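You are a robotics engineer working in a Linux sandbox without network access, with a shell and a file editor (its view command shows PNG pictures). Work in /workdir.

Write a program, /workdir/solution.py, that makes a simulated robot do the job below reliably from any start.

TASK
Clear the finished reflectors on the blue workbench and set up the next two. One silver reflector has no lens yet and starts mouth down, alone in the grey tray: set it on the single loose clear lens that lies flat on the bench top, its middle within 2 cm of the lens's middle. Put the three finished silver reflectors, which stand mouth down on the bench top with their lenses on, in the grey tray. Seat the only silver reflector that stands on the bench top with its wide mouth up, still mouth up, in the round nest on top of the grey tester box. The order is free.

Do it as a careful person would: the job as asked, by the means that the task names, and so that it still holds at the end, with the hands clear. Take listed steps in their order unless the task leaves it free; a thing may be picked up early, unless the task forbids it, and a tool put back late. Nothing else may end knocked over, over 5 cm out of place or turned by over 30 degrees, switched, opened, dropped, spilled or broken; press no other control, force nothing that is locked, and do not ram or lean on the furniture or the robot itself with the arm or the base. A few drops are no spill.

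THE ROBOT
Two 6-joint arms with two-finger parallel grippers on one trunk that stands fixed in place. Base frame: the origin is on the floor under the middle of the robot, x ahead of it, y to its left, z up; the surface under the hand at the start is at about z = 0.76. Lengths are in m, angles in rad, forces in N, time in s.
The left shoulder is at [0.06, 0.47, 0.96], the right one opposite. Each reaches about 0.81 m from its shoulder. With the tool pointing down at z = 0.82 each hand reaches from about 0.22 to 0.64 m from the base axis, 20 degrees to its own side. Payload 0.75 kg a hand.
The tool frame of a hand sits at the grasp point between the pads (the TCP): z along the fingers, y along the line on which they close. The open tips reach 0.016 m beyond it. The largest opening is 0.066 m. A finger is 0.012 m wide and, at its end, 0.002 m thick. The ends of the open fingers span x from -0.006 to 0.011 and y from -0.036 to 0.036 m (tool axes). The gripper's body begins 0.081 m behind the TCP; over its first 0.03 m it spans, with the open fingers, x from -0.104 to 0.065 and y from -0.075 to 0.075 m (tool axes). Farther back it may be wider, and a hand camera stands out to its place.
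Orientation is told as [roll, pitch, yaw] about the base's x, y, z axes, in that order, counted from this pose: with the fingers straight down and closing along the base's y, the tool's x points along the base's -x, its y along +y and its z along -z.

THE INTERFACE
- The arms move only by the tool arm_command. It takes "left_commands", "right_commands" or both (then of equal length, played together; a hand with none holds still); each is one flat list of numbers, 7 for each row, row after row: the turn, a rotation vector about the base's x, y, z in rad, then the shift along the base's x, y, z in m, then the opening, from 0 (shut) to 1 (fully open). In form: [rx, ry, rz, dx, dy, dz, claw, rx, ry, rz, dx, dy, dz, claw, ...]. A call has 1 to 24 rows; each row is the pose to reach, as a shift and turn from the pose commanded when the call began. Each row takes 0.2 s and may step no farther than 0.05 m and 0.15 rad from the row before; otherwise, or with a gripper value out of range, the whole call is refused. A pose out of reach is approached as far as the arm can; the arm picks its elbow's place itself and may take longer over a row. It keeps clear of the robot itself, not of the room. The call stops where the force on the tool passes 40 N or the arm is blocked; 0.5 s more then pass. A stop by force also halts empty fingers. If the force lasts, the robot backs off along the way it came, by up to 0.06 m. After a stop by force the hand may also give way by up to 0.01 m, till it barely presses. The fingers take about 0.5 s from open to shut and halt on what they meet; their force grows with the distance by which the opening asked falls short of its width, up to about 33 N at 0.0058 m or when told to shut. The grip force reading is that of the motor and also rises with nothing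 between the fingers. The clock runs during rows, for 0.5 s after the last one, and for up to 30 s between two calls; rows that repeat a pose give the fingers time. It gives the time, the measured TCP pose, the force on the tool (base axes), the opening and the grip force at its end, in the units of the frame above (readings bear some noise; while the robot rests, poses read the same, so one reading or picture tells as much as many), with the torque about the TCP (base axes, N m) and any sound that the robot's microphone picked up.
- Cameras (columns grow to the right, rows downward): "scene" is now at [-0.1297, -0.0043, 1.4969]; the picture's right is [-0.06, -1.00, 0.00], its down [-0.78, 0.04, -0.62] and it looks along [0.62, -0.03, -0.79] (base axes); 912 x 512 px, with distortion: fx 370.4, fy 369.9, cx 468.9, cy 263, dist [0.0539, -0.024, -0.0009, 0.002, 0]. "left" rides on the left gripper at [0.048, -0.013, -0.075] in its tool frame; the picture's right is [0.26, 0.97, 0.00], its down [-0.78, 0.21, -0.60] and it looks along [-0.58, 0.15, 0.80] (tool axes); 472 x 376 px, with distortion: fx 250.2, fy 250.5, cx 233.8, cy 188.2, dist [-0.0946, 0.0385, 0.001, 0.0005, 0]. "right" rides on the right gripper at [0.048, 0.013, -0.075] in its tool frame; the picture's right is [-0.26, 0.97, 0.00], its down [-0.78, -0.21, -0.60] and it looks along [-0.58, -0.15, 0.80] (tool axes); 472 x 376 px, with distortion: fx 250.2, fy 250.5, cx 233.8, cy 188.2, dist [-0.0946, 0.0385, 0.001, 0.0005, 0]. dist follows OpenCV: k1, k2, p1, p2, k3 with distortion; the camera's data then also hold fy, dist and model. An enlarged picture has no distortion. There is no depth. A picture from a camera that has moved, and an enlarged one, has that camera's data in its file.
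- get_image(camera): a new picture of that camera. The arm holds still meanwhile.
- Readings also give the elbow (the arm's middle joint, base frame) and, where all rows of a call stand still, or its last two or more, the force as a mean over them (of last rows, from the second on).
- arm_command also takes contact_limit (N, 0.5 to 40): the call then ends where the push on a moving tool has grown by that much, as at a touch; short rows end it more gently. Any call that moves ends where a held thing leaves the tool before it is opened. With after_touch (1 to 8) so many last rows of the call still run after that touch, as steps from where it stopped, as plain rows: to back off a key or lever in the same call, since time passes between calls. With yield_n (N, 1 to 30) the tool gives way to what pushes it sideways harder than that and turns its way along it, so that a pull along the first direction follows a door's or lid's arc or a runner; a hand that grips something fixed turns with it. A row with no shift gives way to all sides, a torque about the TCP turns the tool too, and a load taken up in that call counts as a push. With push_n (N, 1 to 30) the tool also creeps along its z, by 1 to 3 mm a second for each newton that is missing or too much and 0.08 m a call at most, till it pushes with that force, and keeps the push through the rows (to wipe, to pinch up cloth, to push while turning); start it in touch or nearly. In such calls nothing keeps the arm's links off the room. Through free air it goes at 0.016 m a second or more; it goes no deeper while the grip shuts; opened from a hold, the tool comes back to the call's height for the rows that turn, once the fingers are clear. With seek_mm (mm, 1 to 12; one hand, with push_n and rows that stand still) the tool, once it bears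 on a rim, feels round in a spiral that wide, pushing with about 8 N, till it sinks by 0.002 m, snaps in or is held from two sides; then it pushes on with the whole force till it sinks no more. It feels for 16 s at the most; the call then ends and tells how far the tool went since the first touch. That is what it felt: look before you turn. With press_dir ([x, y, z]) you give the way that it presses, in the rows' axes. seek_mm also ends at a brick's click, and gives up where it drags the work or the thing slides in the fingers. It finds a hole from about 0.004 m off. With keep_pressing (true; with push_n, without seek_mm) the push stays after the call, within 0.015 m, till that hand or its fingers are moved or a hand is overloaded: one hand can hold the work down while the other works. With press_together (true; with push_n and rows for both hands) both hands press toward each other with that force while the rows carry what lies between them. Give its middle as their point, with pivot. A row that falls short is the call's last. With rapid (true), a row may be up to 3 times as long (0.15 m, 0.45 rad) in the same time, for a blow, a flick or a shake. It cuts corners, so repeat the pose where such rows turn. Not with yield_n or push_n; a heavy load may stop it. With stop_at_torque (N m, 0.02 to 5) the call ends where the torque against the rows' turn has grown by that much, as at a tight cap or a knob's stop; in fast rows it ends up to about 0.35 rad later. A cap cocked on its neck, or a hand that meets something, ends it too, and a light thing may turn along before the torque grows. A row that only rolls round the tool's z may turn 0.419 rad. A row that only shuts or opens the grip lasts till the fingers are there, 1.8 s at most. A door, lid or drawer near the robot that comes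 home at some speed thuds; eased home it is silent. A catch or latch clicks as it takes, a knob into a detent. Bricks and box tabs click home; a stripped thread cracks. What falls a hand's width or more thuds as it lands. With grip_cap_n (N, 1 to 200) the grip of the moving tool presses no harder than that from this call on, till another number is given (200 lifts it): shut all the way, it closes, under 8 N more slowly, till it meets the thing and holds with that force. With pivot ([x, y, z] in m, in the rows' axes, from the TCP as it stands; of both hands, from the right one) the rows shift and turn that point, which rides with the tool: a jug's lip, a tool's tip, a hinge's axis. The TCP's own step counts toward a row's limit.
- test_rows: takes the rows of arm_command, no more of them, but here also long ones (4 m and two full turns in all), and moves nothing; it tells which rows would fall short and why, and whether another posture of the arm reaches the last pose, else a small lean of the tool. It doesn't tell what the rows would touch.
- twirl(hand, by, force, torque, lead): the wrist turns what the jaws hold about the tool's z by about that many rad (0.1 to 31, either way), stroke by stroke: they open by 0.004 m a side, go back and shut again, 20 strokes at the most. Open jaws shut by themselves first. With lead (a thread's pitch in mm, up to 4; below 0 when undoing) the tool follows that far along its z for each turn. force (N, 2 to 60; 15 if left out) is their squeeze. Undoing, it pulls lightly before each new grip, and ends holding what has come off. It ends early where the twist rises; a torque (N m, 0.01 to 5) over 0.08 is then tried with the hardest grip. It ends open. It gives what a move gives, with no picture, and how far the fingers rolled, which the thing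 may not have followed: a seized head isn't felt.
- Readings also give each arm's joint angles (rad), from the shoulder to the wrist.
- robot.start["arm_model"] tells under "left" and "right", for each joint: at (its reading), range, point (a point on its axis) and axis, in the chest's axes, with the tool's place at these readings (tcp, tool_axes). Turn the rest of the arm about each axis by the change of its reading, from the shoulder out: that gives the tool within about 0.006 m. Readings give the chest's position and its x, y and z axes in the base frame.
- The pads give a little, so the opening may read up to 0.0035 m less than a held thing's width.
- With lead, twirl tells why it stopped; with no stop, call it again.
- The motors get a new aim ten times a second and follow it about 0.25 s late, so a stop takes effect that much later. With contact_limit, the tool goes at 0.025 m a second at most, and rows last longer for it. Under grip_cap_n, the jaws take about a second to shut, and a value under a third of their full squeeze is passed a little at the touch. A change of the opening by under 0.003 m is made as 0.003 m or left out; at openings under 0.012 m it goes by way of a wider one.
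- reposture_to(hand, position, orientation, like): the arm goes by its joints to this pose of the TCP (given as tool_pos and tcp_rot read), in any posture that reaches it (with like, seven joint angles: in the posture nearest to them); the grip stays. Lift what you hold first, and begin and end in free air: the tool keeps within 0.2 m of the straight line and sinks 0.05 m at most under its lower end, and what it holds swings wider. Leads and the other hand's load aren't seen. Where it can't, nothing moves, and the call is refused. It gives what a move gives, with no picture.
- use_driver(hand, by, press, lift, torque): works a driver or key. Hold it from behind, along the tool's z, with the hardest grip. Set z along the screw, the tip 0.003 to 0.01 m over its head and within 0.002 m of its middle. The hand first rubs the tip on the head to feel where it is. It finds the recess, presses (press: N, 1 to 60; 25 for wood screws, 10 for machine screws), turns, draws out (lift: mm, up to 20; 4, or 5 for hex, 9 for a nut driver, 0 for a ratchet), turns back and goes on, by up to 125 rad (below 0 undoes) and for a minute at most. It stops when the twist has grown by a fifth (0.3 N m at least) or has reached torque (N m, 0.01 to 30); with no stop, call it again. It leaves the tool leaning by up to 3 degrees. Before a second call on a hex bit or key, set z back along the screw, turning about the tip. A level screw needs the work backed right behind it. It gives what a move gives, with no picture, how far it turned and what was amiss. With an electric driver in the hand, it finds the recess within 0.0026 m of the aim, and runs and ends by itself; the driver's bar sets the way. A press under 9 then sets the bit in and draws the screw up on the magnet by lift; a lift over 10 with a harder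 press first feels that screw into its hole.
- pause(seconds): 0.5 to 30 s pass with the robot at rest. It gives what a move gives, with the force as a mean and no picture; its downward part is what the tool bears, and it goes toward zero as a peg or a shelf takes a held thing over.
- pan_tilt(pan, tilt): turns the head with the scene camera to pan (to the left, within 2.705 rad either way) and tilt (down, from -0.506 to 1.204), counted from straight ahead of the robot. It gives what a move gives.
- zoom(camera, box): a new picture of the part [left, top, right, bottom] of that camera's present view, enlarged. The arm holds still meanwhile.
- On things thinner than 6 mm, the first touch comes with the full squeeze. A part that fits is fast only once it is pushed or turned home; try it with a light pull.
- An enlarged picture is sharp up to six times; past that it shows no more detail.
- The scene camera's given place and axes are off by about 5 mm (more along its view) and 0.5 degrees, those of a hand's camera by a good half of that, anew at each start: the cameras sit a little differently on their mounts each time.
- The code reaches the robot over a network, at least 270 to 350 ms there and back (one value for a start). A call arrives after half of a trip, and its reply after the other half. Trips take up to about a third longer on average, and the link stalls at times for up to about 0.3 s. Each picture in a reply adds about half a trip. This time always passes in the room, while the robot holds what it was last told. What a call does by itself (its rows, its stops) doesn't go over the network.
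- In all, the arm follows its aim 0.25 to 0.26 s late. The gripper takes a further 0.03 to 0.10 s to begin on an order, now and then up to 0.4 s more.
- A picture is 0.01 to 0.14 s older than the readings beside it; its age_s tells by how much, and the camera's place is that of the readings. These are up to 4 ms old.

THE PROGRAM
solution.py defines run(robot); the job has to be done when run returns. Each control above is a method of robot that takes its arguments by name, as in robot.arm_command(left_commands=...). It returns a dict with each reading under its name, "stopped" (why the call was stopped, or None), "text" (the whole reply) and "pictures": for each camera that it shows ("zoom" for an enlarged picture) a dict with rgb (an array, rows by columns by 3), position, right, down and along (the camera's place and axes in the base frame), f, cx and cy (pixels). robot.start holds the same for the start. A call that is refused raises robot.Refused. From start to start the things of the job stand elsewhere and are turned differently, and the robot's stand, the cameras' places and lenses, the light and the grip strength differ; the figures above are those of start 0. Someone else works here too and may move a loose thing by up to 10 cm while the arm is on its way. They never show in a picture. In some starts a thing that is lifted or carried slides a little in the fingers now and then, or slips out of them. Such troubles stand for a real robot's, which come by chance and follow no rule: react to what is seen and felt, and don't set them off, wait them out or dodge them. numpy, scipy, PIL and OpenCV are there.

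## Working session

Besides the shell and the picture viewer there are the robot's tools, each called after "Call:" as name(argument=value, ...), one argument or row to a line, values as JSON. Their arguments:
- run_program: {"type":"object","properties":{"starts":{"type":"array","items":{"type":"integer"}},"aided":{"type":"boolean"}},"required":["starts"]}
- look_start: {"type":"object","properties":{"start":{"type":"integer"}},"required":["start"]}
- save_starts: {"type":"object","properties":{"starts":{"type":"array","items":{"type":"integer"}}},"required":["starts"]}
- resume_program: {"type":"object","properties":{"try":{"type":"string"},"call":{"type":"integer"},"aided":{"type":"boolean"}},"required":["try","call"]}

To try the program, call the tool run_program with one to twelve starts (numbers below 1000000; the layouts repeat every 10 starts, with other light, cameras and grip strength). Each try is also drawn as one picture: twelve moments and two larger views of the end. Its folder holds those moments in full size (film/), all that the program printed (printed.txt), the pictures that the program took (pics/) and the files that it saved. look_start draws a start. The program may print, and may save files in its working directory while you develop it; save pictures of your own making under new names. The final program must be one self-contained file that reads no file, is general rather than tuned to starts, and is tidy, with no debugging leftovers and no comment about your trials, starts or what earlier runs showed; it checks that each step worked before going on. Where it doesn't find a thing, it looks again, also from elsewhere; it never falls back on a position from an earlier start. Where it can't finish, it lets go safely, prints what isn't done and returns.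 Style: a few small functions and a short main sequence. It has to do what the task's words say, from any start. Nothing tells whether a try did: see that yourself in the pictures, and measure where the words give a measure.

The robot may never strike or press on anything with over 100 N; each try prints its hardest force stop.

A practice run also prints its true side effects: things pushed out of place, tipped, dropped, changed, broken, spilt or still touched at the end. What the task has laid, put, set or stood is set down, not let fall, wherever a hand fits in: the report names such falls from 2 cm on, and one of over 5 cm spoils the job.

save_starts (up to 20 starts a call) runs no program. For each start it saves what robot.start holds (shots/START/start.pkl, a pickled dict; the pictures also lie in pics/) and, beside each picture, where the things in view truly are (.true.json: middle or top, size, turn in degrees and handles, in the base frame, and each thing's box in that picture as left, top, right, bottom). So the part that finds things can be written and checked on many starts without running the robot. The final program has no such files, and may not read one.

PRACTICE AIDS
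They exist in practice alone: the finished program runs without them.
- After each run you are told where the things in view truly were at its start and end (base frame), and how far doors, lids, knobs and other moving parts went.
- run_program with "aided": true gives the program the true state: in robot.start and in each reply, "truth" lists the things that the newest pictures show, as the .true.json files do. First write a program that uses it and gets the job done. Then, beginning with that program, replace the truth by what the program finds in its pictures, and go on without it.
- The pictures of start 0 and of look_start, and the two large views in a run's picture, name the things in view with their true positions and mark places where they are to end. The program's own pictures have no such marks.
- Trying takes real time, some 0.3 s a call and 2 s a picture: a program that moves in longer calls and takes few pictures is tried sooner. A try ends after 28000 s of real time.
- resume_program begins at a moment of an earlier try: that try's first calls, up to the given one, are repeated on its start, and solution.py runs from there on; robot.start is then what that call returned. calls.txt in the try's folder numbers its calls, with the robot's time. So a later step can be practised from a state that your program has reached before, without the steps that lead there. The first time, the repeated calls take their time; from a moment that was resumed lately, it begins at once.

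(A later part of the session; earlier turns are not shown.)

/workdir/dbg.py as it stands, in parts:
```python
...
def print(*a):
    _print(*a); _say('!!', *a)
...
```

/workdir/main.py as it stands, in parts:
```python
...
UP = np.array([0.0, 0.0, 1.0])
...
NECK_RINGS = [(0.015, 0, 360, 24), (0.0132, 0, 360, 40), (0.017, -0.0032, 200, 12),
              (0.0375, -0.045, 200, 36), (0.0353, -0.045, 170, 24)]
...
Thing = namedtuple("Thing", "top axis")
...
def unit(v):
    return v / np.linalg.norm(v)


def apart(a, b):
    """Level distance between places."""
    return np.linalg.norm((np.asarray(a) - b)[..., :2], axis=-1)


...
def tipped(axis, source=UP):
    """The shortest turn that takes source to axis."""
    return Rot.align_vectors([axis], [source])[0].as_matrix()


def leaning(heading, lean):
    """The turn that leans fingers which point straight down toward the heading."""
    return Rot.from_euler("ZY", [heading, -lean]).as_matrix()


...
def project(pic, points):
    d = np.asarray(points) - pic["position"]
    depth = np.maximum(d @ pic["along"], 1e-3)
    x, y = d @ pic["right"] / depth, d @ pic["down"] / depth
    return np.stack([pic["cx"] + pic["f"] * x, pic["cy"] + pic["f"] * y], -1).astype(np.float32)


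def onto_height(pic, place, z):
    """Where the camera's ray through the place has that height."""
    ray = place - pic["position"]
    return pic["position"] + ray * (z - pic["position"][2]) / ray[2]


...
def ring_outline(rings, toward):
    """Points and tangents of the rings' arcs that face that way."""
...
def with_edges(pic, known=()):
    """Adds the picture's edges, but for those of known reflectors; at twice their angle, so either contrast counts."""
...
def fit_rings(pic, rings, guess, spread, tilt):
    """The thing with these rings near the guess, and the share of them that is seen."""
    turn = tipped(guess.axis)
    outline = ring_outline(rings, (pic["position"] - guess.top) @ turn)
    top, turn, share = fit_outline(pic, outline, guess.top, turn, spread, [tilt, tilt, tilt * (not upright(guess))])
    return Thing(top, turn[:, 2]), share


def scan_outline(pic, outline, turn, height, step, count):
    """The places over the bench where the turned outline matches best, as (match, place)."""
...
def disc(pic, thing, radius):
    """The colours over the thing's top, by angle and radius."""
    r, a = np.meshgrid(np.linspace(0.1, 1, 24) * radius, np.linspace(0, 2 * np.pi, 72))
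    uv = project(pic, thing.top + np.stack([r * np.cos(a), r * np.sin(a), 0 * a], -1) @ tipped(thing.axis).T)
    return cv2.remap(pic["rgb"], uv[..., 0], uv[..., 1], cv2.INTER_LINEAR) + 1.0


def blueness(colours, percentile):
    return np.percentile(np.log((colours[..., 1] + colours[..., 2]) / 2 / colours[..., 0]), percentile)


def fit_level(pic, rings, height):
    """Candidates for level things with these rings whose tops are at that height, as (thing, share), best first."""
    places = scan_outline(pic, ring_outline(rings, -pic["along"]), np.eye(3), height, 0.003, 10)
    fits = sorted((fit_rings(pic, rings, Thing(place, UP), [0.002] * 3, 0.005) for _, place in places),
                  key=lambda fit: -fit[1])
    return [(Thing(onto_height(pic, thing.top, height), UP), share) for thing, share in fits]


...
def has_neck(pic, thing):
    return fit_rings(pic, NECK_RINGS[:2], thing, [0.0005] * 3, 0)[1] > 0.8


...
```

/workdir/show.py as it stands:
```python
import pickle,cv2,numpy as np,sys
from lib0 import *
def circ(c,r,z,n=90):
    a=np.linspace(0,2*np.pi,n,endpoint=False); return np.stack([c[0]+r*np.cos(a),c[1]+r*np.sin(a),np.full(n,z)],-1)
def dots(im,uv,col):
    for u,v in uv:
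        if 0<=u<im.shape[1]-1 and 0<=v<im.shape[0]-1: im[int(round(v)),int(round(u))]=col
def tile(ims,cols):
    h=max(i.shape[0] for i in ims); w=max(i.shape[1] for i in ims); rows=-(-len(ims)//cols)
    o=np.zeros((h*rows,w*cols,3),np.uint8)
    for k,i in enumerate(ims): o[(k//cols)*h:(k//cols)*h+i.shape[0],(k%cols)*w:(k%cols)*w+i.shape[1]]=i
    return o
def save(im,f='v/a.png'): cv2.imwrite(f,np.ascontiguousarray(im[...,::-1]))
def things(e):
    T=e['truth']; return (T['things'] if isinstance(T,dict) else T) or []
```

```bash
cd /workdir && cat t17.py && echo ------- && cat dbg.py && echo ------- && cat stage.py && echo ------- && cat mk.py && ls runs
```

```text
import pickle,sys,time,numpy as np,cv2, main as M
from main import *
from multiprocessing import Pool
from show import tile,save
def candidates(pic,rings,height,tilt):
    axes=[leaning(h,tilt)[:,2] for h in np.linspace(0,2*np.pi,24,endpoint=False)]
    peaks=[(m,Thing(p,a)) for a in axes for m,p in scan_outline(pic,ring_outline(rings,-pic['along']@tipped(a)),tipped(a),height,.003,10)]
    fits=[fit_rings(pic,rings,g,[.002]*3,.06) for _,g in sorted(peaks,key=lambda p:-p[0])[:10]]
    return sorted([(Thing(onto_height(pic,t.top,height),t.axis),s) for t,s in fits],key=lambda f:-f[1])
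def changed(p,p0):
    a,b=(cv2.blur(np.sqrt(q['rgb'].mean(2)),(5,5)) for q in (p,p0))
    return maximum_filter(cv2.blur(abs(a-b),(21,21)),25)>1.0
LYING=[(0.0375,0,360,48),(0.035,0,360,48),(0.016,-0.045,180,24)]
def job(a):
    d,k,kind,k0=a; SC=pickle.load(open(f'runs/{d}/scenes.pkl','rb'))[0]; p=SC[k]; t0=time.process_time()
    pic=with_edges(p); necks=[t for t,s in fit_level(pic,NECK_RINGS,.81) if s>.7 and has_neck(pic,t)]
    m=with_edges(p,necks); m['edges']*=changed(p,SC[k0])[...,None]
    rings,h,tilt={'n':(NECK_RINGS,.821,.38),'m':(MOUTH_RINGS,.794,1.13),'l':(LYING,.794,1.13)}[kind]
    F=candidates(m,rings,h,tilt); t=F[0][0]; im=p['rgb'].copy(); o=ring_outline(rings,(p['position']-t.top)@tipped(t.axis)); uv=project(p,t.top+o[0]@tipped(t.axis).T); c=np.clip(uv.mean(0).astype(int),70,[840,440])
    im=cv2.resize(im[c[1]-65:c[1]+65,c[0]-65:c[0]+65],None,fx=2,fy=2)
    for u,v in uv: cv2.circle(im,(int((u-c[0]+65.5)*2),int((v-c[1]+65.5)*2)),1,(255,0,0),-1)
    return f'{d}#{k} {kind} n{len(necks)} {time.process_time()-t0:.0f}s '+' '.join(f'[{np.round(t.top*1e3)} {np.round(t.axis,2)} s{s:.2f}]' for t,s in F[:2]),im
if __name__=='__main__':
    J=[('013_start10',2,'m',0),('013_start10',2,'l',0),('013_start11',2,'m',0),('015_start14',4,'m',0),('015_start14',4,'l',0),('015_start10',1,'n',0),('015_start10',4,'n',0),('015_start12',4,'n',0),('015_start14',4,'n',0),('014_start242',-1,'n',3)]
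    with Pool(2) as P: R=P.map(job,J)
    for r in R: print(r[0])
    save(tile([r[1] for r in R],5))
-------


# ======== DEV HOOKS
import pickle, sys, traceback
LOG, TXT = [], []
def _mm(v): return ' '.join('%.1f' % x for x in np.asarray(v, float).ravel() * 1e3)
def _say(*a): TXT.append(' '.join(str(x) for x in a))
def _bare(pic): return {k: v for k, v in pic.items() if k != 'edges'}
def _th(t): return None if t is None else _mm(t[0]) + ('' if t[1] is UP else ' ax ' + str(np.round(t[1], 2)))
_print = print
def print(*a):
    _print(*a); _say('!!', *a)
_fit = fit_outline
def fit_outline(pic, outline, place, turn, spread, wobble):
    r = _fit(pic, outline, place, turn, spread, wobble)
    if pic['rgb'].shape[1] < 600 and not _SEARCH[0]:
        LOG.append(dict(pic=_bare(pic), pts=r[0] + outline[0] @ r[1].T, score=r[2], guess=place, turn=turn, spread=spread, wobble=wobble, n=len(outline[0])))
        _say('   fit#%d' % (len(LOG) - 1), 'share %.2f' % r[2], 'd', _mm(r[0] - place), 'axis', np.round(np.degrees(r[1][:2, 2]), 1))
    return r
def _wrap(obj, name, show):
    f = getattr(obj, name) if not isinstance(obj, dict) else obj[name]
    def g(*a, **k):
        r = f(*a, **k); _say(name, show(r, *a, **k)); return r
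    obj.__setitem__(name, g) if isinstance(obj, dict) else setattr(obj, name, g)
_G = globals(); _N = [0]; SCENES = []; _SEARCH = [0]
def _held(r, hand, pinch, *a, **k):
    T = tipped(r[1], -np.array([0, 0, 1.])); e = r[0] + T @ np.array([0, pinch.wall * SIDE[hand.side], 0]) - FINGER_TIP
    return 'edge %s axis %s w %.1f' % (_mm(e), np.round(np.degrees([np.arctan2(r[1][0], -r[1][2]), np.arctan2(r[1][1] * SIDE[hand.side], -r[1][2]) - pinch.slope]), 1), hand.width * 1e3)
_wrap(_G, 'check_hold', _held)
_wrap(Hand, 'calibrate', lambda r, h: _mm(h.mount_error))
_wrap(_G, 'lower', lambda r, h, *a: '%s call %d at %s f %s' % (r, _N[0], _mm(h.pos), h.force))
_wrap(_G, 'inspect', lambda r, h, pinch, rings, seen, *a: 'call %d at %s offset %s' % (_N[0], _th(seen), _mm(r[0] - seen[0])))
_wrap(_G, 'choose_grasp', lambda r, h, pinch, thing: 'slope %.0f heading %.0f usual %.0f' % (np.degrees(r[0].slope), np.degrees(r[1]), np.degrees(usual_heading(h, pinch, thing.top))))
_wrap(Hand, 'creep', lambda r, h, pos, *a, **k: 'call %d at %s err %s w %.1f f %s' % (_N[0], _mm(h.pos), _mm(pos - h.pos), h.width * 1e3, h.force))
_wrap(Hand, 'jaws', lambda r, h, w: 'call %d at %s w %.1f f %s' % (_N[0], _mm(h.pos), h.width * 1e3, h.force))
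_wrap(_G, 'survey', lambda r, *a: 'call %d tray %s yaw %.1f necks %s lens %s' % (_N[0], _mm(r[0][0][:2]), np.degrees(bearing(r[0][1][:, 0])), [_th(n) for n in r[1]], _th(r[2])))
_wrap(_G, 'find_mouth', lambda r, pic, h: _th(r))
_wrap(_G, 'find_lens', lambda r, *a: _th(r))
_wrap(_G, 'transfer', lambda r, hand, pinch, seen, goal, *a, **k: 'call %d %s -> %s' % (_N[0], _th(seen), _mm(goal)))
_views = views
def views(*a):
    for pic in _views(*a):
        SCENES.append(_bare(pic)); _say('scene#%d call %d' % (len(SCENES) - 1, _N[0])); yield pic
_search = search
def search(*a):
    _SEARCH[0] = 1
    try: return _search(*a)
    finally: _SEARCH[0] = 0
_read = Hand.read
def _rd(self, reply):
    _read(self, reply); self.force = reply[self.side + '_ft_force']
    extra = [l for l in reply['text'].split('\n') if not l.startswith(('stops so far', 't:', 'left_', 'right_', 'chest', 'head', 'left joints', 'right joints'))]
    if extra: _say('   TEXT call', _N[0], extra)
    STEPS.append((_N[0], self.side, reply['t'], self.pos, self.width, self.force, reply[self.side + '_joint angles'], self.rot, _CMD[0], reply[self.side + '_ft_torque']))
_CMD = [None]; STEPS = []; Hand.read = _rd
class _Count:
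    def __init__(s, r): s._r = r
    def __getattr__(s, k):
        v = getattr(s._r, k)
        if k in ('start', 'Refused'): return v
        def g(*a, **kw):
            _CMD[0] = next((kw[c][-7:] for c in ('left_commands', 'right_commands') if c in kw), None)
            _N[0] += 1; return v(*a, **kw)
        return g
_run = run
def run(robot):
    try: _run(_Count(robot))
    finally:
        open('dbg.txt', 'w').write('\n'.join(TXT) + '\n'); pickle.dump(LOG, open('log.pkl', 'wb')); pickle.dump((SCENES, STEPS), open('scenes.pkl', 'wb'))
-------


# ======== STAGED FAULTS (practice builds only)
# slip: (n-th transfer, n-th long step, share of it); bias: (n-th transfer, shift of the thing as seen); goal: (n-th transfer, shift of goal)
_PLAN = [None]; _TR = [-1]; _LONG = [0]
_transfer = transfer
def transfer(hand, pinch, seen, goal, *a, **k):
    _TR[0] += 1; _LONG[0] = 0
    for f in _PLAN[0]:
        if f[0] == 'bias' and f[1] == _TR[0]: seen = Thing(seen.top + np.array([*f[2], 0]), seen.axis); _say('STAGE', f)
        if f[0] == 'goal' and f[1] == _TR[0]: goal = goal + np.array([*f[2], 0]); _say('STAGE', f)
    return _transfer(hand, pinch, seen, goal, *a, **k)
_step = Hand.step
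def _st(self, shift, turn=np.zeros(3), hold=0, **o):
    if self.holds() and np.linalg.norm(shift[:2]) > 0.035:
        _LONG[0] += 1
        for f in _PLAN[0]:
            if f[0] == 'slip' and f[1] == _TR[0] and f[2] == _LONG[0] - 1:
                _step(self, shift * f[3], turn * f[3]); self.grip = 0.14; _step(self, np.zeros(3), hold=2)
                self.grip = 0; _step(self, np.zeros(3), hold=2); _say('STAGE', f, 'call', _N[0], _mm(self.pos), 'w', self.width)
                return _step(self, shift * (1 - f[3]), turn * (1 - f[3]))
    return _step(self, shift, turn, hold, **o)
Hand.step = _st
_run2 = run
def run(robot):
    key = np.array(robot.start['left_tool_pos'] + robot.start['right_tool_pos'] + robot.start['pictures']['scene']['position'].tolist())
    k = min(KEYS, key=lambda k: np.abs(np.array(KEYS[k]) - key).max())
    job, _PLAN[0] = PLANS[k]; _say('PLAN', k, PLANS[k])
    if job == 'nest': _G['clear_bench'] = lambda hand: None
    if job == 'bench': _G['seat_in_nest'] = lambda hand: None
    _run2(robot)
-------
import sys,pickle,numpy as np
plans=eval(sys.argv[1]); keys={}
for k in plans:
    s=pickle.load(open(f'shots/{k}/start.pkl','rb')); keys[k]=list(s['left_tool_pos'])+list(s['right_tool_pos'])+np.array(s['pictures']['scene']['position']).tolist()
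open('solution.py','w').write(open('main.py').read()+open('dbg.py').read()+f'\nKEYS={keys}\nPLANS={plans}\n'+open('stage.py').read().replace("robot.start['left_tool_pos'] + robot.start['right_tool_pos'] + robot.start['pictures']['scene']['position'].tolist()","[*robot.start['left_tool_pos'], *robot.start['right_tool_pos'], *robot.start['pictures']['scene']['position']]"))
002_start0
003_start0
004_start0
004_start1
004_start2
004_start3
004_start4
004_start5
004_start6
004_start7
004_start8
004_start9
005_start0
006_start0
007_start0
008_start0
008_start1
009_start0
009_start2
009_start3
009_start4
010_start5
010_start6
010_start7
010_start8
010_start9
011_start1039
011_start112
011_start2454
011_start30016
011_start47
011_start583
012_start62
012_start700
012_start7311
012_start90905
013_start10
013_start11
013_start12
013_start13
014_start131
014_start20
014_start242
014_start353
014_start464
014_start5023
014_start575
014_start6148
014_start686
014_start797
014_start808
014_start919
015_start10
015_start11
015_start12
015_start14
```

```bash
cd /workdir && cat sm.sh && cat t7.py && cat t14.py && cat mg.py
```

```text
#!/bin/bash
# short summary of a run's dbg.txt
for d in "$@"; do echo "== $d"; grep -E "STAGE|PLAN|survey|transfer|find_fallen|!!|inspect|TEXT|lower|find_mouth" $d/dbg.txt | cut -c1-170; done
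import pickle,glob,sys,time,numpy as np, main as M
from multiprocessing import Pool
def job(d):
    SC,_=pickle.load(open(d+'/scenes.pkl','rb')); out=[d]; last=None; exp=None
    for k,p in enumerate(SC):
        c=M.onto_height(p,p['position']+p['along']+p['right']*(p['rgb'].shape[1]/2-p['cx'])/p['f']+p['down']*(p['rgb'].shape[0]/2-p['cy'])/p['f'],.76)
        if c[1]<0: continue
        t=time.process_time(); pic=M.with_edges(p); n=M.find_necks(pic)
        if not n: out.append(f'#{k} no necks {time.process_time()-t:.0f}s'); continue
        if last is None: n.sort(key=lambda x:M.apart(x.top,np.array([.62,.07,0])))
        else: n.sort(key=lambda x:min(M.apart(x.top,last.top),M.apart(x.top,b0)*3 if k==1 else 9))
        b0=n[0].top
        r=M.find_lens(pic,n); last=r or last
        out.append(f'#{k} {"".join("u" if x.axis is M.UP else "T" for x in n)} {None if r is None else np.round(r.top[:2]*1e3)} d{M.apart(n[0].top,last.top)*1e3:.0f}')
    return ' '.join(out)
if __name__=='__main__':
    with Pool(2) as P:
        for o in P.imap(job,sys.argv[1:]): print(o,flush=True)
import pickle,glob,sys,numpy as np, main as M
from multiprocessing import Pool
def job(d):
    SC,_=pickle.load(open(d+'/scenes.pkl','rb')); out=[d[5:]]
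    R=[p for p in SC if M.onto_height(p,p['position']+p['along']+p['right']*(p['rgb'].shape[1]/2-p['cx'])/p['f']+p['down']*(p['rgb'].shape[0]/2-p['cy'])/p['f'],.76)[1]<0]
    nest=M.find_nest(M.with_edges(R[0]))
    for p in (R[0],R[-1]):
        t=M.find_mouth(M.with_edges(p),nest); out.append('None' if t is None else f'{np.round(t.top*1e3)} {np.round(t.axis,2)} {M.in_nest(t,nest)}')
    return ' '.join(out)
if __name__=='__main__':
    with Pool(2) as P:
        for o in P.imap(job,sys.argv[1:]): print(o,flush=True)
import re,sys,glob,numpy as np,pickle
rows=[];sl=[];bad=[]
sh={'cal':[],'insp':[],'appr':[],'held':[]}
for d in sys.argv[1:]:
    L=open(d+'/dbg.txt').read().split('\n'); H=[]
    for i,l in enumerate(L):
        if l.startswith('check_hold'):
            v=[float(x) for x in re.findall(r'-?\d+\.\d*',l)]; H.append(v)
        if l.startswith('transfer'):
            if len(H)==2: sl.append((np.abs(np.array(H[0])-H[1])[:5].round(1),d,H[0],H[1]))
            H=[]
        if l.startswith('!!') or 'TEXT' in l: bad.append((d,l[:120]))
        m=re.match(r'\s+fit#(\d+) share ([\d.]+)',l)
        if m:
            n=L[i+1]; k='cal' if int(m[1])<6 else 'insp' if n.startswith('inspect') else 'held' if n.startswith('check_hold') else 'appr'
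            sh[k].append((float(m[2]),d[9:],int(m[1])))
for k,v in sh.items(): print(k,len(v),sorted(v)[:4])
A=np.array([s[0] for s in sl]); print('change in hold: max',A.max(0),'p90',np.percentile(A,90,axis=0))
for s in sorted(sl,key=lambda s:-max(s[0][:3].max(),s[0][3:].max()/1.5))[:5]: print(s[1][9:],s[2],s[3])
B=np.array([s[2] for s in sl]); n=B[:,2]>-15.5
for nm,b in (('neck',B[n]),('mouth',B[~n])): print(nm,len(b),'min',b.min(0),'max',b.max(0))
print(bad)
```

```bash
cd /workdir && cat > t18.py <<'EOF'
import pickle,sys,time,numpy as np,cv2, main as M
from main import *
from multiprocessing import Pool
from show import tile,save
def candidates(pic,rings,height,tilt):
    axes=[leaning(h,tilt)[:,2] for h in np.linspace(0,2*np.pi,24,endpoint=False)]
    peaks=[(m,Thing(p,a)) for a in axes for m,p in scan_outline(pic,ring_outline(rings,-pic['along']@tipped(a)),tipped(a),height,.003,10)]
    peaks=sorted(peaks,key=lambda p:-p[0]); G=[]
    for m,g in peaks:
        if sum(apart(g.top,h.top)<0.03 for h in G)<3: G.append(g)
        if len(G)==15: break
    fits=[fit_rings(pic,rings,g,[.002]*3,.06) for g in G]
    return sorted([(Thing(onto_height(pic,t.top,height),t.axis),s) for t,s in fits],key=lambda f:-f[1])
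def job(a):
    d,k=a; SC=pickle.load(open(f'runs/{d}/scenes.pkl','rb'))[0]; p=SC[k]; t0=time.process_time()
    pic=with_edges(p); L=fit_level(pic,NECK_RINGS,.81); necks=[t for t,s in L if s>.7 and has_neck(pic,t)]
    m=with_edges(p,necks)
    F=candidates(m,NECK_RINGS,.821,.38); U=[]
    for t,s in F:
        if all(apart(t.top,u.top)>.03 for u,_ in U): U.append((t,s))
    return f'{d}#{k} n{len(necks)} {time.process_time()-t0:.0f}s '+' '.join(f'[{np.round(t.top[:2]*1e3)} {np.round(t.axis[:2],2)} s{s:.2f} n{fit_rings(m,NECK_RINGS[:2],t,[.0005]*3,0)[1]:.2f} b{blueness(disc(p,t,.03),75):.2f}]' for t,s in U[:3])
if __name__=='__main__':
    J=[('015_start10',1),('015_start10',2),('015_start10',4),('015_start12',4),('015_start14',4),('014_start242',-1),('014_start20',-1),('014_start131',2),('014_start919',4),('014_start575',3)]
    with Pool(2) as P:
        for r in P.imap(job,J): print(r,flush=True)
EOF
python3 t18.py; ./sm.sh runs/015_start10 runs/015_start12 2>/dev/null || bash sm.sh runs/015_start10 runs/015_start12
```

```text
015_start10#1 n3 8s [[ 684. -146.] [ 0.26 -0.07] s0.79 n0.67 b0.08] [[586.  51.] [ 0.28 -0.01] s0.73 n0.77 b0.07] [[ 590. -129.] [0.38 0.13] s0.69 n0.53 b0.03]
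015_start10#2 n3 8s [[585.  51.] [ 0.3  -0.02] s0.76 n0.77 b0.07] [[ 589. -125.] [0.37 0.03] s0.63 n0.51 b0.03] [[ 682. -139.] [ 0.29 -0.22] s0.63 n0.62 b0.07]
015_start10#4 n3 8s [[ 684. -145.] [ 0.27 -0.05] s0.78 n0.66 b0.08] [[587.  50.] [ 0.28 -0.02] s0.74 n0.77 b0.06] [[ 590. -129.] [0.39 0.15] s0.67 n0.52 b0.03]
015_start12#4 n3 8s [[567.  87.] [0.35 0.02] s0.76 n0.88 b0.02] [[ 665. -144.] [ 0.31 -0.07] s0.75 n0.68 b0.03] [[ 573. -129.] [0.43 0.07] s0.69 n0.52 b-0.01]
015_start14#4 n3 8s [[ 661. -138.] [ 0.32 -0.06] s0.75 n0.69 b0.01] [[ 569. -125.] [0.4  0.12] s0.70 n0.55 b-0.01] [[ 539. -111.] [-0.4   0.17] s0.59 n0.53 b-0.01]
014_start242#-1 n4 8s [[ 663. -145.] [ 0.31 -0.08] s0.76 n0.66 b0.00] [[ 572. -130.] [0.42 0.11] s0.69 n0.53 b-0.04] [[262. 343.] [-0.32  0.12] s0.49 n0.67 b0.32]
014_start20#-1 n4 8s [[ 679. -144.] [ 0.28 -0.04] s0.76 n0.65 b-0.08] [[ 585. -129.] [0.39 0.11] s0.69 n0.54 b-0.10] [[ 554. -114.] [-0.41  0.16] s0.59 n0.50 b-0.10]
014_start131#2 n1 8s [[ 676. -149.] [ 0.29 -0.04] s0.79 n0.69 b0.16] [[ 582. -132.] [0.4  0.13] s0.70 n0.54 b0.11] [[466.  85.] [0.31 0.01] s0.69 n0.54 b0.39]
014_start919#4 n4 8s [[ 669. -141.] [ 0.32 -0.08] s0.75 n0.66 b0.07] [[ 577. -127.] [0.41 0.06] s0.70 n0.53 b0.03] [[ 547. -113.] [-0.39  0.17] s0.58 n0.49 b0.04]
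014_start575#3 n4 8s [[ 667. -147.] [ 0.29 -0.06] s0.78 n0.68 b-0.06] [[459.  86.] [ 0.29 -0.01] s0.71 n0.56 b0.21] [[ 575. -133.] [0.39 0.07] s0.68 n0.54 b-0.08]
== runs/015_start10
PLAN 10 ('bench', [('slip', 0, 0, 0.55), ('slip', 3, 0, 0.6)])
survey call 19 tray 633.3 75.4 yaw 1.9 necks ['593.8 73.5 810.0', '461.9 263.0 810.0', '395.9 172.0 810.0', '355.5 272.6 810.0'] lens 426.4 58.0 763.0
inspect call 22 at 426.4 58.0 763.0 offset -17.5 -12.6 -7.5
inspect call 27 at 593.8 73.5 810.0 offset -14.0 -8.7 6.9
STAGE ('slip', 0, 0, 0.55) call 51 540.7 49.9 870.8 w 0.0
!! A step failed: the fingers are empty.
survey call 69 tray 631.9 76.1 yaw 1.8 necks ['293.2 368.7 784.2 ax [ 0.21 -0.52  0.83]', '461.0 263.5 810.0', '395.1 172.3 810.0', '354.6 273.1 810.0'] lens 425.4 58.3 7
inspect call 72 at 425.4 58.3 763.0 offset -15.2 -12.6 -7.1
!! A step failed: the left hand does not see the thing where it should be.
survey call 91 tray 633.2 75.6 yaw 1.9 necks ['297.2 370.9 779.0 ax [ 0.22 -0.5   0.84]', '461.8 262.9 810.0', '396.0 171.9 810.0', '355.5 272.7 810.0'] lens 426.2 58.1 7
inspect call 94 at 426.2 58.1 763.0 offset -15.8 -12.4 -7.3
!! A step failed: the left hand does not see the thing where it should be.
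survey call 114 tray 631.9 76.1 yaw 1.8 necks ['293.7 369.1 783.6 ax [ 0.21 -0.48  0.85]', '461.0 263.4 810.0', '395.1 172.3 810.0', '354.7 273.0 810.0'] lens 425.2 58.6 
inspect call 117 at 425.2 58.6 763.0 offset -15.1 -13.1 -7.4
!! A step failed: the left hand does not see the thing where it should be.
survey call 137 tray 631.9 75.9 yaw 1.8 necks ['294.2 369.7 782.5 ax [ 0.23 -0.51  0.83]', '461.2 263.4 810.0', '395.1 172.3 810.0', '354.6 273.1 810.0'] lens 425.4 58.4 
inspect call 140 at 425.4 58.4 763.0 offset -15.4 -12.7 -7.1
!! A step failed: the left hand does not see the thing where it should be.
survey call 160 tray 631.8 76.1 yaw 1.8 necks ['290.9 366.9 787.8 ax [ 0.21 -0.51  0.83]', '461.1 263.4 810.0', '395.1 172.4 810.0', '354.7 273.1 810.0'] lens 425.4 58.3 
inspect call 163 at 461.1 263.4 810.0 offset -18.6 -13.6 -4.2
lower True call 199 at 669.3 148.5 821.6 f [25.4, -12.1, 7.6]
transfer call 199 461.1 263.4 810.0 -> 672.1 165.4 764.0
survey call 215 tray 632.3 76.1 yaw 1.9 necks ['292.2 367.0 785.7 ax [ 0.14 -0.55  0.82]', '680.0 165.7 810.0', '396.0 171.9 810.0', '355.5 272.5 810.0'] lens 426.4 58.0 
inspect call 218 at 396.0 171.9 810.0 offset -19.7 -12.4 -4.5
lower True call 258 at 584.6 55.7 822.4 f [11.7, -9.9, 9.6]
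transfer call 258 396.0 171.9 810.0 -> 589.4 74.7 764.0
survey call 274 tray 633.2 75.2 yaw 2.0 necks ['629.7 4.0 810.0', '680.6 164.9 810.0', '597.3 72.3 810.0', '355.5 272.5 810.0'] lens 426.4 58.0 763.0
inspect call 277 at 355.5 272.5 810.0 offset -20.7 -13.6 -5.2
lower True call 313 at 581.6 145.9 823.9 f [-6.2, 5.3, 7.7]
transfer call 313 355.5 272.5 810.0 -> 587.2 161.7 764.0
survey call 327 tray 635.1 76.7 yaw 2.1 necks ['629.6 4.1 810.0', '680.8 164.6 810.0', '597.2 72.1 810.0', '590.7 161.2 810.0'] lens 426.4 58.0 763.0
!! Not done: putting the bare reflector on the lens and the finished ones in the tray (1 of them could not be put in place).
== runs/015_start12
PLAN 12 ('bench', [('bias', 0, (0.0, 0.05)), ('slip', 3, 1, 0.5)])
survey call 19 tray 614.5 71.1 yaw 1.8 necks ['576.3 69.7 810.0', '448.0 256.6 810.0', '384.5 167.5 810.0', '345.1 266.7 810.0'] lens 336.2 70.4 763.0
inspect call 22 at 336.2 70.4 763.0 offset -4.2 -2.4 -9.9
STAGE ('bias', 0, (0.0, 0.05))
!! A step failed: something has been moved.
survey call 43 tray 614.5 71.1 yaw 1.9 necks ['576.3 69.7 810.0', '448.0 256.6 810.0', '384.5 167.5 810.0', '345.1 266.7 810.0'] lens 336.1 70.4 763.0
inspect call 46 at 336.1 70.4 763.0 offset -3.7 -2.3 -9.9
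inspect call 51 at 576.3 69.7 810.0 offset 2.7 -1.1 4.0
lower True call 84 at 342.4 64.4 812.1 f [-4.0, 5.9, 8.5]
transfer call 84 576.3 69.7 810.0 -> 336.1 70.4 763.0
survey call 98 tray 614.8 71.1 yaw 1.8 necks ['336.8 65.1 810.0', '448.0 256.6 810.0', '384.5 167.5 810.0', '345.1 266.7 810.0'] lens 336.1 70.4 763.0
inspect call 101 at 448.0 256.6 810.0 offset -4.6 -1.1 -4.7
lower True call 138 at 664.3 153.2 822.3 f [1.8, -2.1, 7.0]
transfer call 138 448.0 256.6 810.0 -> 655.0 160.4 764.0
survey call 153 tray 614.6 71.1 yaw 1.9 necks ['336.8 65.1 810.0', '654.1 160.5 810.0', '384.6 167.5 810.0', '345.1 266.7 810.0'] lens 336.1 70.4 763.0
inspect call 156 at 384.6 167.5 810.0 offset -7.0 -1.0 -5.2
STAGE ('slip', 3, 1, 0.5) call 179 531.2 84.6 862.4 w 0.0
!! A step failed: the fingers are empty.
survey call 194 tray 614.1 71.0 yaw 1.9 necks ['336.8 65.1 810.0', '654.2 160.6 810.0', '549.9 85.1 837.7 ax [0.38 0.02 0.92]', '345.1 266.7 810.0'] lens 336.1 70.4 763.0
inspect call 197 at 549.9 85.1 837.7 ax [0.38 0.02 0.92] offset 17.0 -4.8 -9.7
lower True call 235 at 580.4 62.0 822.0 f [-4.2, 3.5, 8.0]
transfer call 235 549.9 85.1 837.7 ax [0.38 0.02 0.92] -> 571.2 69.6 764.0
survey call 251 tray 605.2 71.8 yaw 2.2 necks ['336.8 65.1 810.0', '644.3 161.5 810.0', '570.9 70.5 810.0', '345.1 266.7 810.0'] lens 336.1 70.4 763.0
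inspect call 254 at 345.1 266.7 810.0 offset -8.8 -0.8 -4.8
lower True call 288 at 570.6 148.8 820.6 f [-6.3, 4.6, 8.2]
transfer call 288 345.1 266.7 810.0 -> 558.9 158.1 764.0
survey call 301 tray 605.1 71.9 yaw 2.2 necks ['336.8 65.1 810.0', '645.0 161.5 810.0', '571.0 70.5 810.0', '559.6 156.8 810.0'] lens 336.1 70.4 763.0
```

```bash
cd /workdir && cat > t19.py <<'EOF'
import pickle,sys,time,numpy as np,cv2, main as M
from main import *
from multiprocessing import Pool
from show import tile,save
def candidates(pic,rings,height,tilt):
    axes=[leaning(h,tilt)[:,2] for h in np.linspace(0,2*np.pi,24,endpoint=False)]
    G=[Thing(p,a) for a in axes for m,p in scan_outline(pic,ring_outline(rings,-pic['along']@tipped(a)),tipped(a),height,.003,3) if -a@unit(p-pic['position'])>.25]
    fits=[fit_rings(pic,rings,g,[.002,.002,.004],.06) for g in G]
    return sorted([(Thing(onto_height(pic,t.top,height),t.axis),s) for t,s in fits],key=lambda f:-f[1])
def fac(pic,t): return np.median(abs(np.diff(disc(pic, t, 0.03).mean(2), axis=0)))/np.median(pic["rgb"].mean(2))
R2=[(0.0375,0,360,48),(0.035,0,360,48)]
def job(a):
    d,k=a; SC=pickle.load(open(f'runs/{d}/scenes.pkl','rb'))[0]; p=SC[k]; t0=time.process_time()
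    pic=with_edges(p)
    F=candidates(pic,R2,.794,1.13); U=[]
    for t,s in F:
        if all(apart(t.top,u.top)>.03 for u,_ in U): U.append((t,s))
    im=p['rgb'].copy()
    for (t,s),c in zip(U[:3],[(255,0,0),(0,255,0),(255,255,0)]):
        for u,v in project(p,t.top+ring_outline(R2,UP)[0]@tipped(t.axis).T): cv2.circle(im,(int(u+.5),int(v+.5)),1,c,-1)
    return f'{d}#{k} {time.process_time()-t0:.0f}s '+' '.join(f'[{np.round(t.top[:2]*1e3)} {np.round(t.axis[:2],2)} s{s:.2f} f{fac(p,t):.3f}]' for t,s in U[:3]), cv2.resize(im,(int(376*im.shape[1]/im.shape[0]),376))
if __name__=='__main__':
    n=len(pickle.load(open('runs/013_start10/scenes.pkl','rb'))[0]); print(n)
    J=[('013_start10',k) for k in range(2,n)]
    with Pool(2) as P: R=P.map(job,J)
    for r in R: print(r[0])
    save(tile([r[1] for r in R],3))
EOF
python3 t19.py; bash sm.sh runs/013_start10; cat show.py
```

```text
7
013_start10#2 7s [[401.  55.] [-0.96 -0.19] s0.91 f0.013] [[ 564. -133.] [-0.94  0.01] s0.79 f0.013] [[ 673. -145.] [-0.94  0.02] s0.78 f0.009]
013_start10#3 7s [[401.  55.] [-0.96 -0.19] s0.90 f0.013] [[ 582. -142.] [-0.94 -0.14] s0.79 f0.009] [[ 674. -145.] [-0.94  0.02] s0.79 f0.009]
013_start10#4 8s [[401.  55.] [-0.96 -0.19] s0.91 f0.013] [[ 566. -134.] [-0.96  0.  ] s0.80 f0.013] [[ 674. -143.] [-0.92  0.23] s0.77 f0.009]
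013_start10#5 7s [[401.  56.] [-0.97  0.01] s0.91 f0.013] [[ 582. -142.] [-0.94 -0.13] s0.80 f0.009] [[ 673. -145.] [-0.94  0.03] s0.79 f0.009]
013_start10#6 7s [[401.  55.] [-0.96 -0.19] s0.90 f0.013] [[ 566. -134.] [-0.96  0.  ] s0.80 f0.011] [[ 673. -145.] [-0.94  0.03] s0.78 f0.009]
== runs/013_start10
PLAN 10 ('nest', [('slip', 0, 0, 0.05)])
find_mouth 0.852 383.9 -245.6 852.0
find_mouth 0.807 418.4 -263.4 807.0
inspect call 25 at 604.4 -302.0 817.0 offset -14.0 -5.8 -2.0
inspect call 30 at 418.4 -263.4 807.0 offset -11.2 -7.4 -1.1
STAGE ('slip', 0, 0, 0.05) call 53 384.2 -251.0 873.1 w 0.0
!! A step failed: the fingers are empty.
find_mouth 0.852 524.6 -375.1 852.0
find_mouth 0.807 None
find_fallen_mouth 367.5 -416.1 816.0 ax [-0.01 -0.86  0.51]
!! A step failed: the right hand does not see the thing where it should be.
find_mouth 0.852 524.8 -375.1 852.0
find_mouth 0.807 None
find_fallen_mouth 378.9 -423.4 804.2 ax [-0.02 -0.86  0.52]
!! A step failed: the right hand does not see the thing where it should be.
find_mouth 0.852 524.7 -375.1 852.0
find_mouth 0.807 None
find_fallen_mouth 365.4 -414.3 819.0 ax [-0.01 -0.86  0.51]
!! A step failed: the right hand does not see the thing where it should be.
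find_mouth 0.852 524.8 -374.9 852.0
find_mouth 0.807 None
find_fallen_mouth 370.6 -418.7 811.9 ax [-0.01 -0.86  0.51]
!! A step failed: the right hand does not see the thing where it should be.
find_mouth 0.852 524.4 -375.8 852.0
find_mouth 0.807 None
find_fallen_mouth 368.3 -417.1 814.4 ax [-0.01 -0.86  0.51]
!! Not done: seating the mouth-up reflector in the nest (it does not sit in the nest).
import pickle,cv2,numpy as np,sys
from lib0 import *
def circ(c,r,z,n=90):
    a=np.linspace(0,2*np.pi,n,endpoint=False); return np.stack([c[0]+r*np.cos(a),c[1]+r*np.sin(a),np.full(n,z)],-1)
def dots(im,uv,col):
    for u,v in uv:
        if 0<=u<im.shape[1]-1 and 0<=v<im.shape[0]-1: im[int(round(v)),int(round(u))]=col
def tile(ims,cols):
    h=max(i.shape[0] for i in ims); w=max(i.shape[1] for i in ims); rows=-(-len(ims)//cols)
    o=np.zeros((h*rows,w*cols,3),np.uint8)
    for k,i in enumerate(ims): o[(k//cols)*h:(k//cols)*h+i.shape[0],(k%cols)*w:(k%cols)*w+i.shape[1]]=i
    return o
def save(im,f='v/a.png'): cv2.imwrite(f,np.ascontiguousarray(im[...,::-1]))
def things(e):
    T=e['truth']; return (T['things'] if isinstance(T,dict) else T) or []
```

View /workdir/v/a.png

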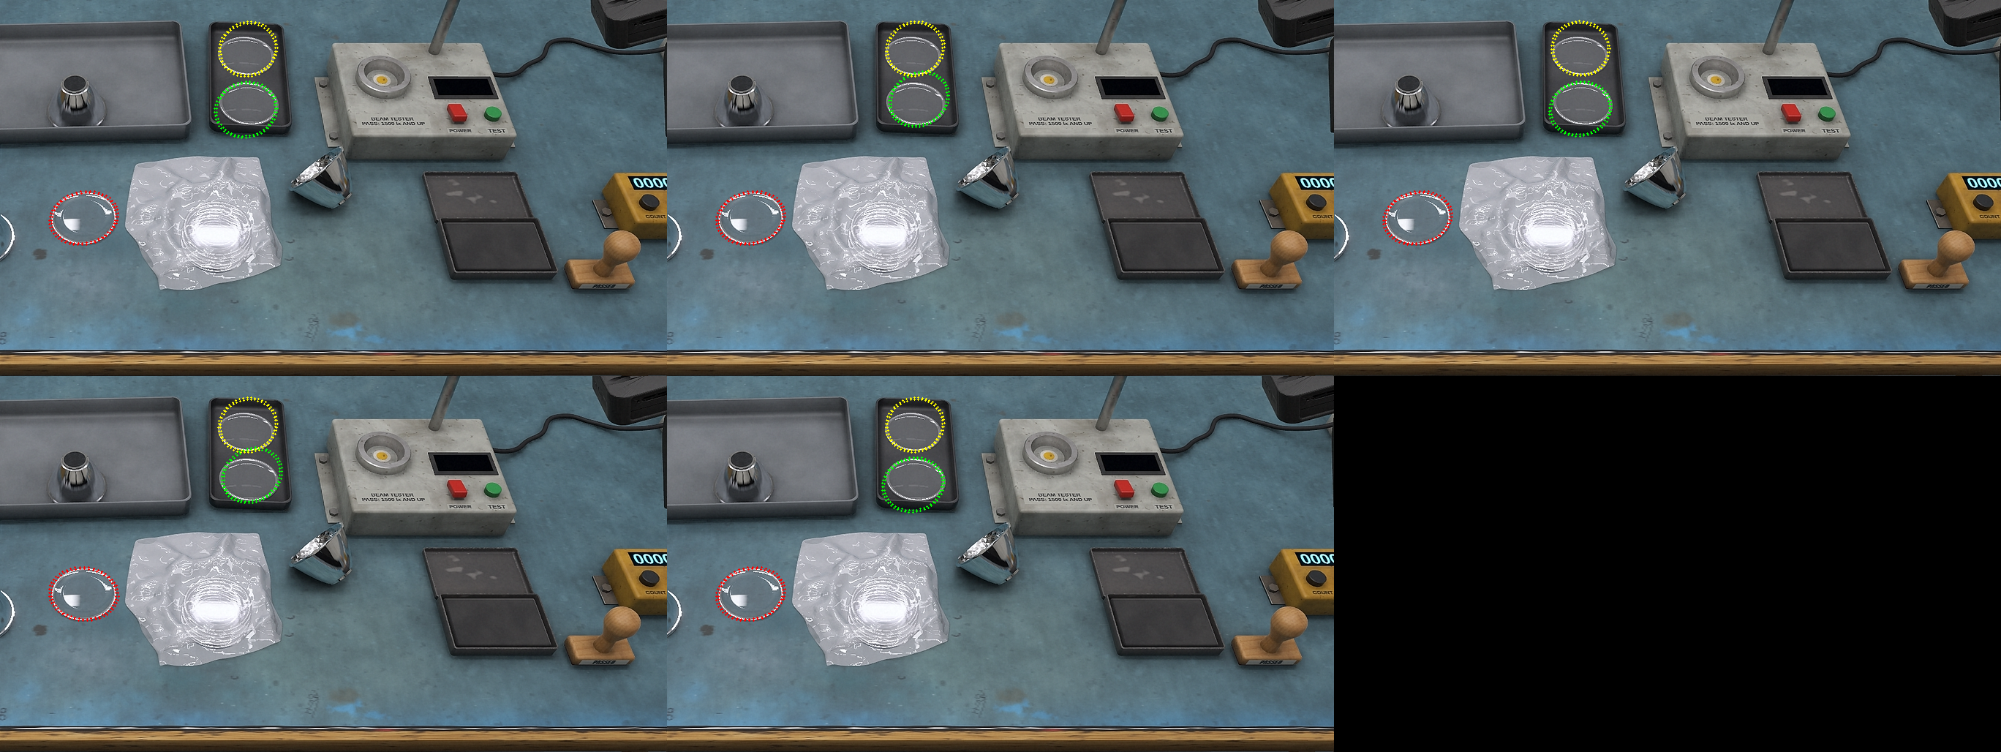

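```bash
cd /workdir && cat > t20.py <<'EOF'
import pickle,sys,glob,time,numpy as np,cv2, main as M
from main import *
from multiprocessing import Pool
def job(d):
    SC=pickle.load(open(d+'/scenes.pkl','rb'))[0]; out=[]
    for k,p in enumerate(SC):
        c=M.onto_height(p,p['position']+p['along']+p['right']*(p['rgb'].shape[1]/2-p['cx'])/p['f']+p['down']*(p['rgb'].shape[0]/2-p['cy'])/p['f'],.76)
        if c[1]<0 or p['rgb'].shape[1]<600: continue
        pic=with_edges(p); U=[]
        for t,s in fit_level(pic,NECK_RINGS,.81):
            if all(apart(t.top,u[0])>.04 for u in U): U.append((t.top,s,fit_rings(pic,NECK_RINGS[:2],t,[.0005]*3,0)[1]))
        out.append((d,k,U))
    return out
if __name__=='__main__':
    D=sorted(glob.glob('runs/01[2-5]_start*'))
    with Pool(2) as P: R=sum(P.map(job,D),[])
    pickle.dump(R,open('lvl.pkl','wb'))
    T=[(u[1],u[2],d[5:],k) for d,k,U in R for u in U[:4]]; F=[(u[1],u[2],d[5:],k,np.round(u[0][:2],2)) for d,k,U in R for u in U[4:]]
    r=lambda L:[(round(float(x[0]),2),round(float(x[1]),2),*x[2:]) for x in L]
    print(len(R)); print('lowest of first four',r(sorted(T)[:14])); print('lowest neck',r(sorted(T,key=lambda x:x[1])[:12]))
    print('false by share',r(sorted(F,key=lambda x:-x[0])[:5])); print('false by neck',r(sorted(F,key=lambda x:-x[1])[:5]))
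EOF
time python3 t20.py
```

```text
122
lowest of first four [(0.56, 0.5, '015_start10', 9), (0.56, 0.5, '015_start10', 5), (0.56, 0.5, '015_start10', 2), (0.58, 0.5, '015_start10', 7), (0.59, 0.48, '015_start14', 7), (0.6, 0.48, '015_start14', 15), (0.6, 0.49, '015_start14', 5), (0.6, 0.48, '015_start14', 11), (0.6, 0.49, '015_start14', 9), (0.6, 0.49, '015_start14', 13), (0.7, 0.48, '015_start14', 10), (0.7, 0.48, '015_start14', 14), (0.7, 0.48, '015_start10', 3), (0.7, 0.48, '015_start10', 6)]
lowest neck [(0.7, 0.48, '015_start14', 10), (0.59, 0.48, '015_start14', 7), (0.6, 0.48, '015_start14', 11), (0.7, 0.48, '015_start10', 3), (0.7, 0.48, '015_start14', 14), (0.7, 0.48, '015_start14', 6), (0.6, 0.48, '015_start14', 15), (0.71, 0.48, '015_start14', 4), (0.7, 0.48, '015_start10', 6), (0.6, 0.49, '015_start14', 9), (0.71, 0.49, '015_start10', 10), (0.71, 0.49, '015_start10', 4)]
false by share [(0.72, 0.52, '014_start242', 3, array([ 0.67, -0.15])), (0.72, 0.51, '014_start20', 7, array([ 0.69, -0.15])), (0.72, 0.52, '014_start20', 3, array([ 0.69, -0.15])), (0.72, 0.51, '014_start20', 6, array([ 0.69, -0.15])), (0.72, 0.53, '014_start242', 4, array([ 0.67, -0.15]))]
false by neck [(0.69, 0.99, '014_start5023', 7, array([0.66, 0.16])), (0.56, 0.71, '015_start14', 7, array([0.26, 0.35])), (0.55, 0.7, '015_start14', 15, array([0.26, 0.35])), (0.54, 0.7, '015_start14', 9, array([0.26, 0.35])), (0.55, 0.7, '014_start6148', 7, array([0.27, 0.35]))]
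real	2m11.102s
user	3m33.239s
sys	0m19.230s
```

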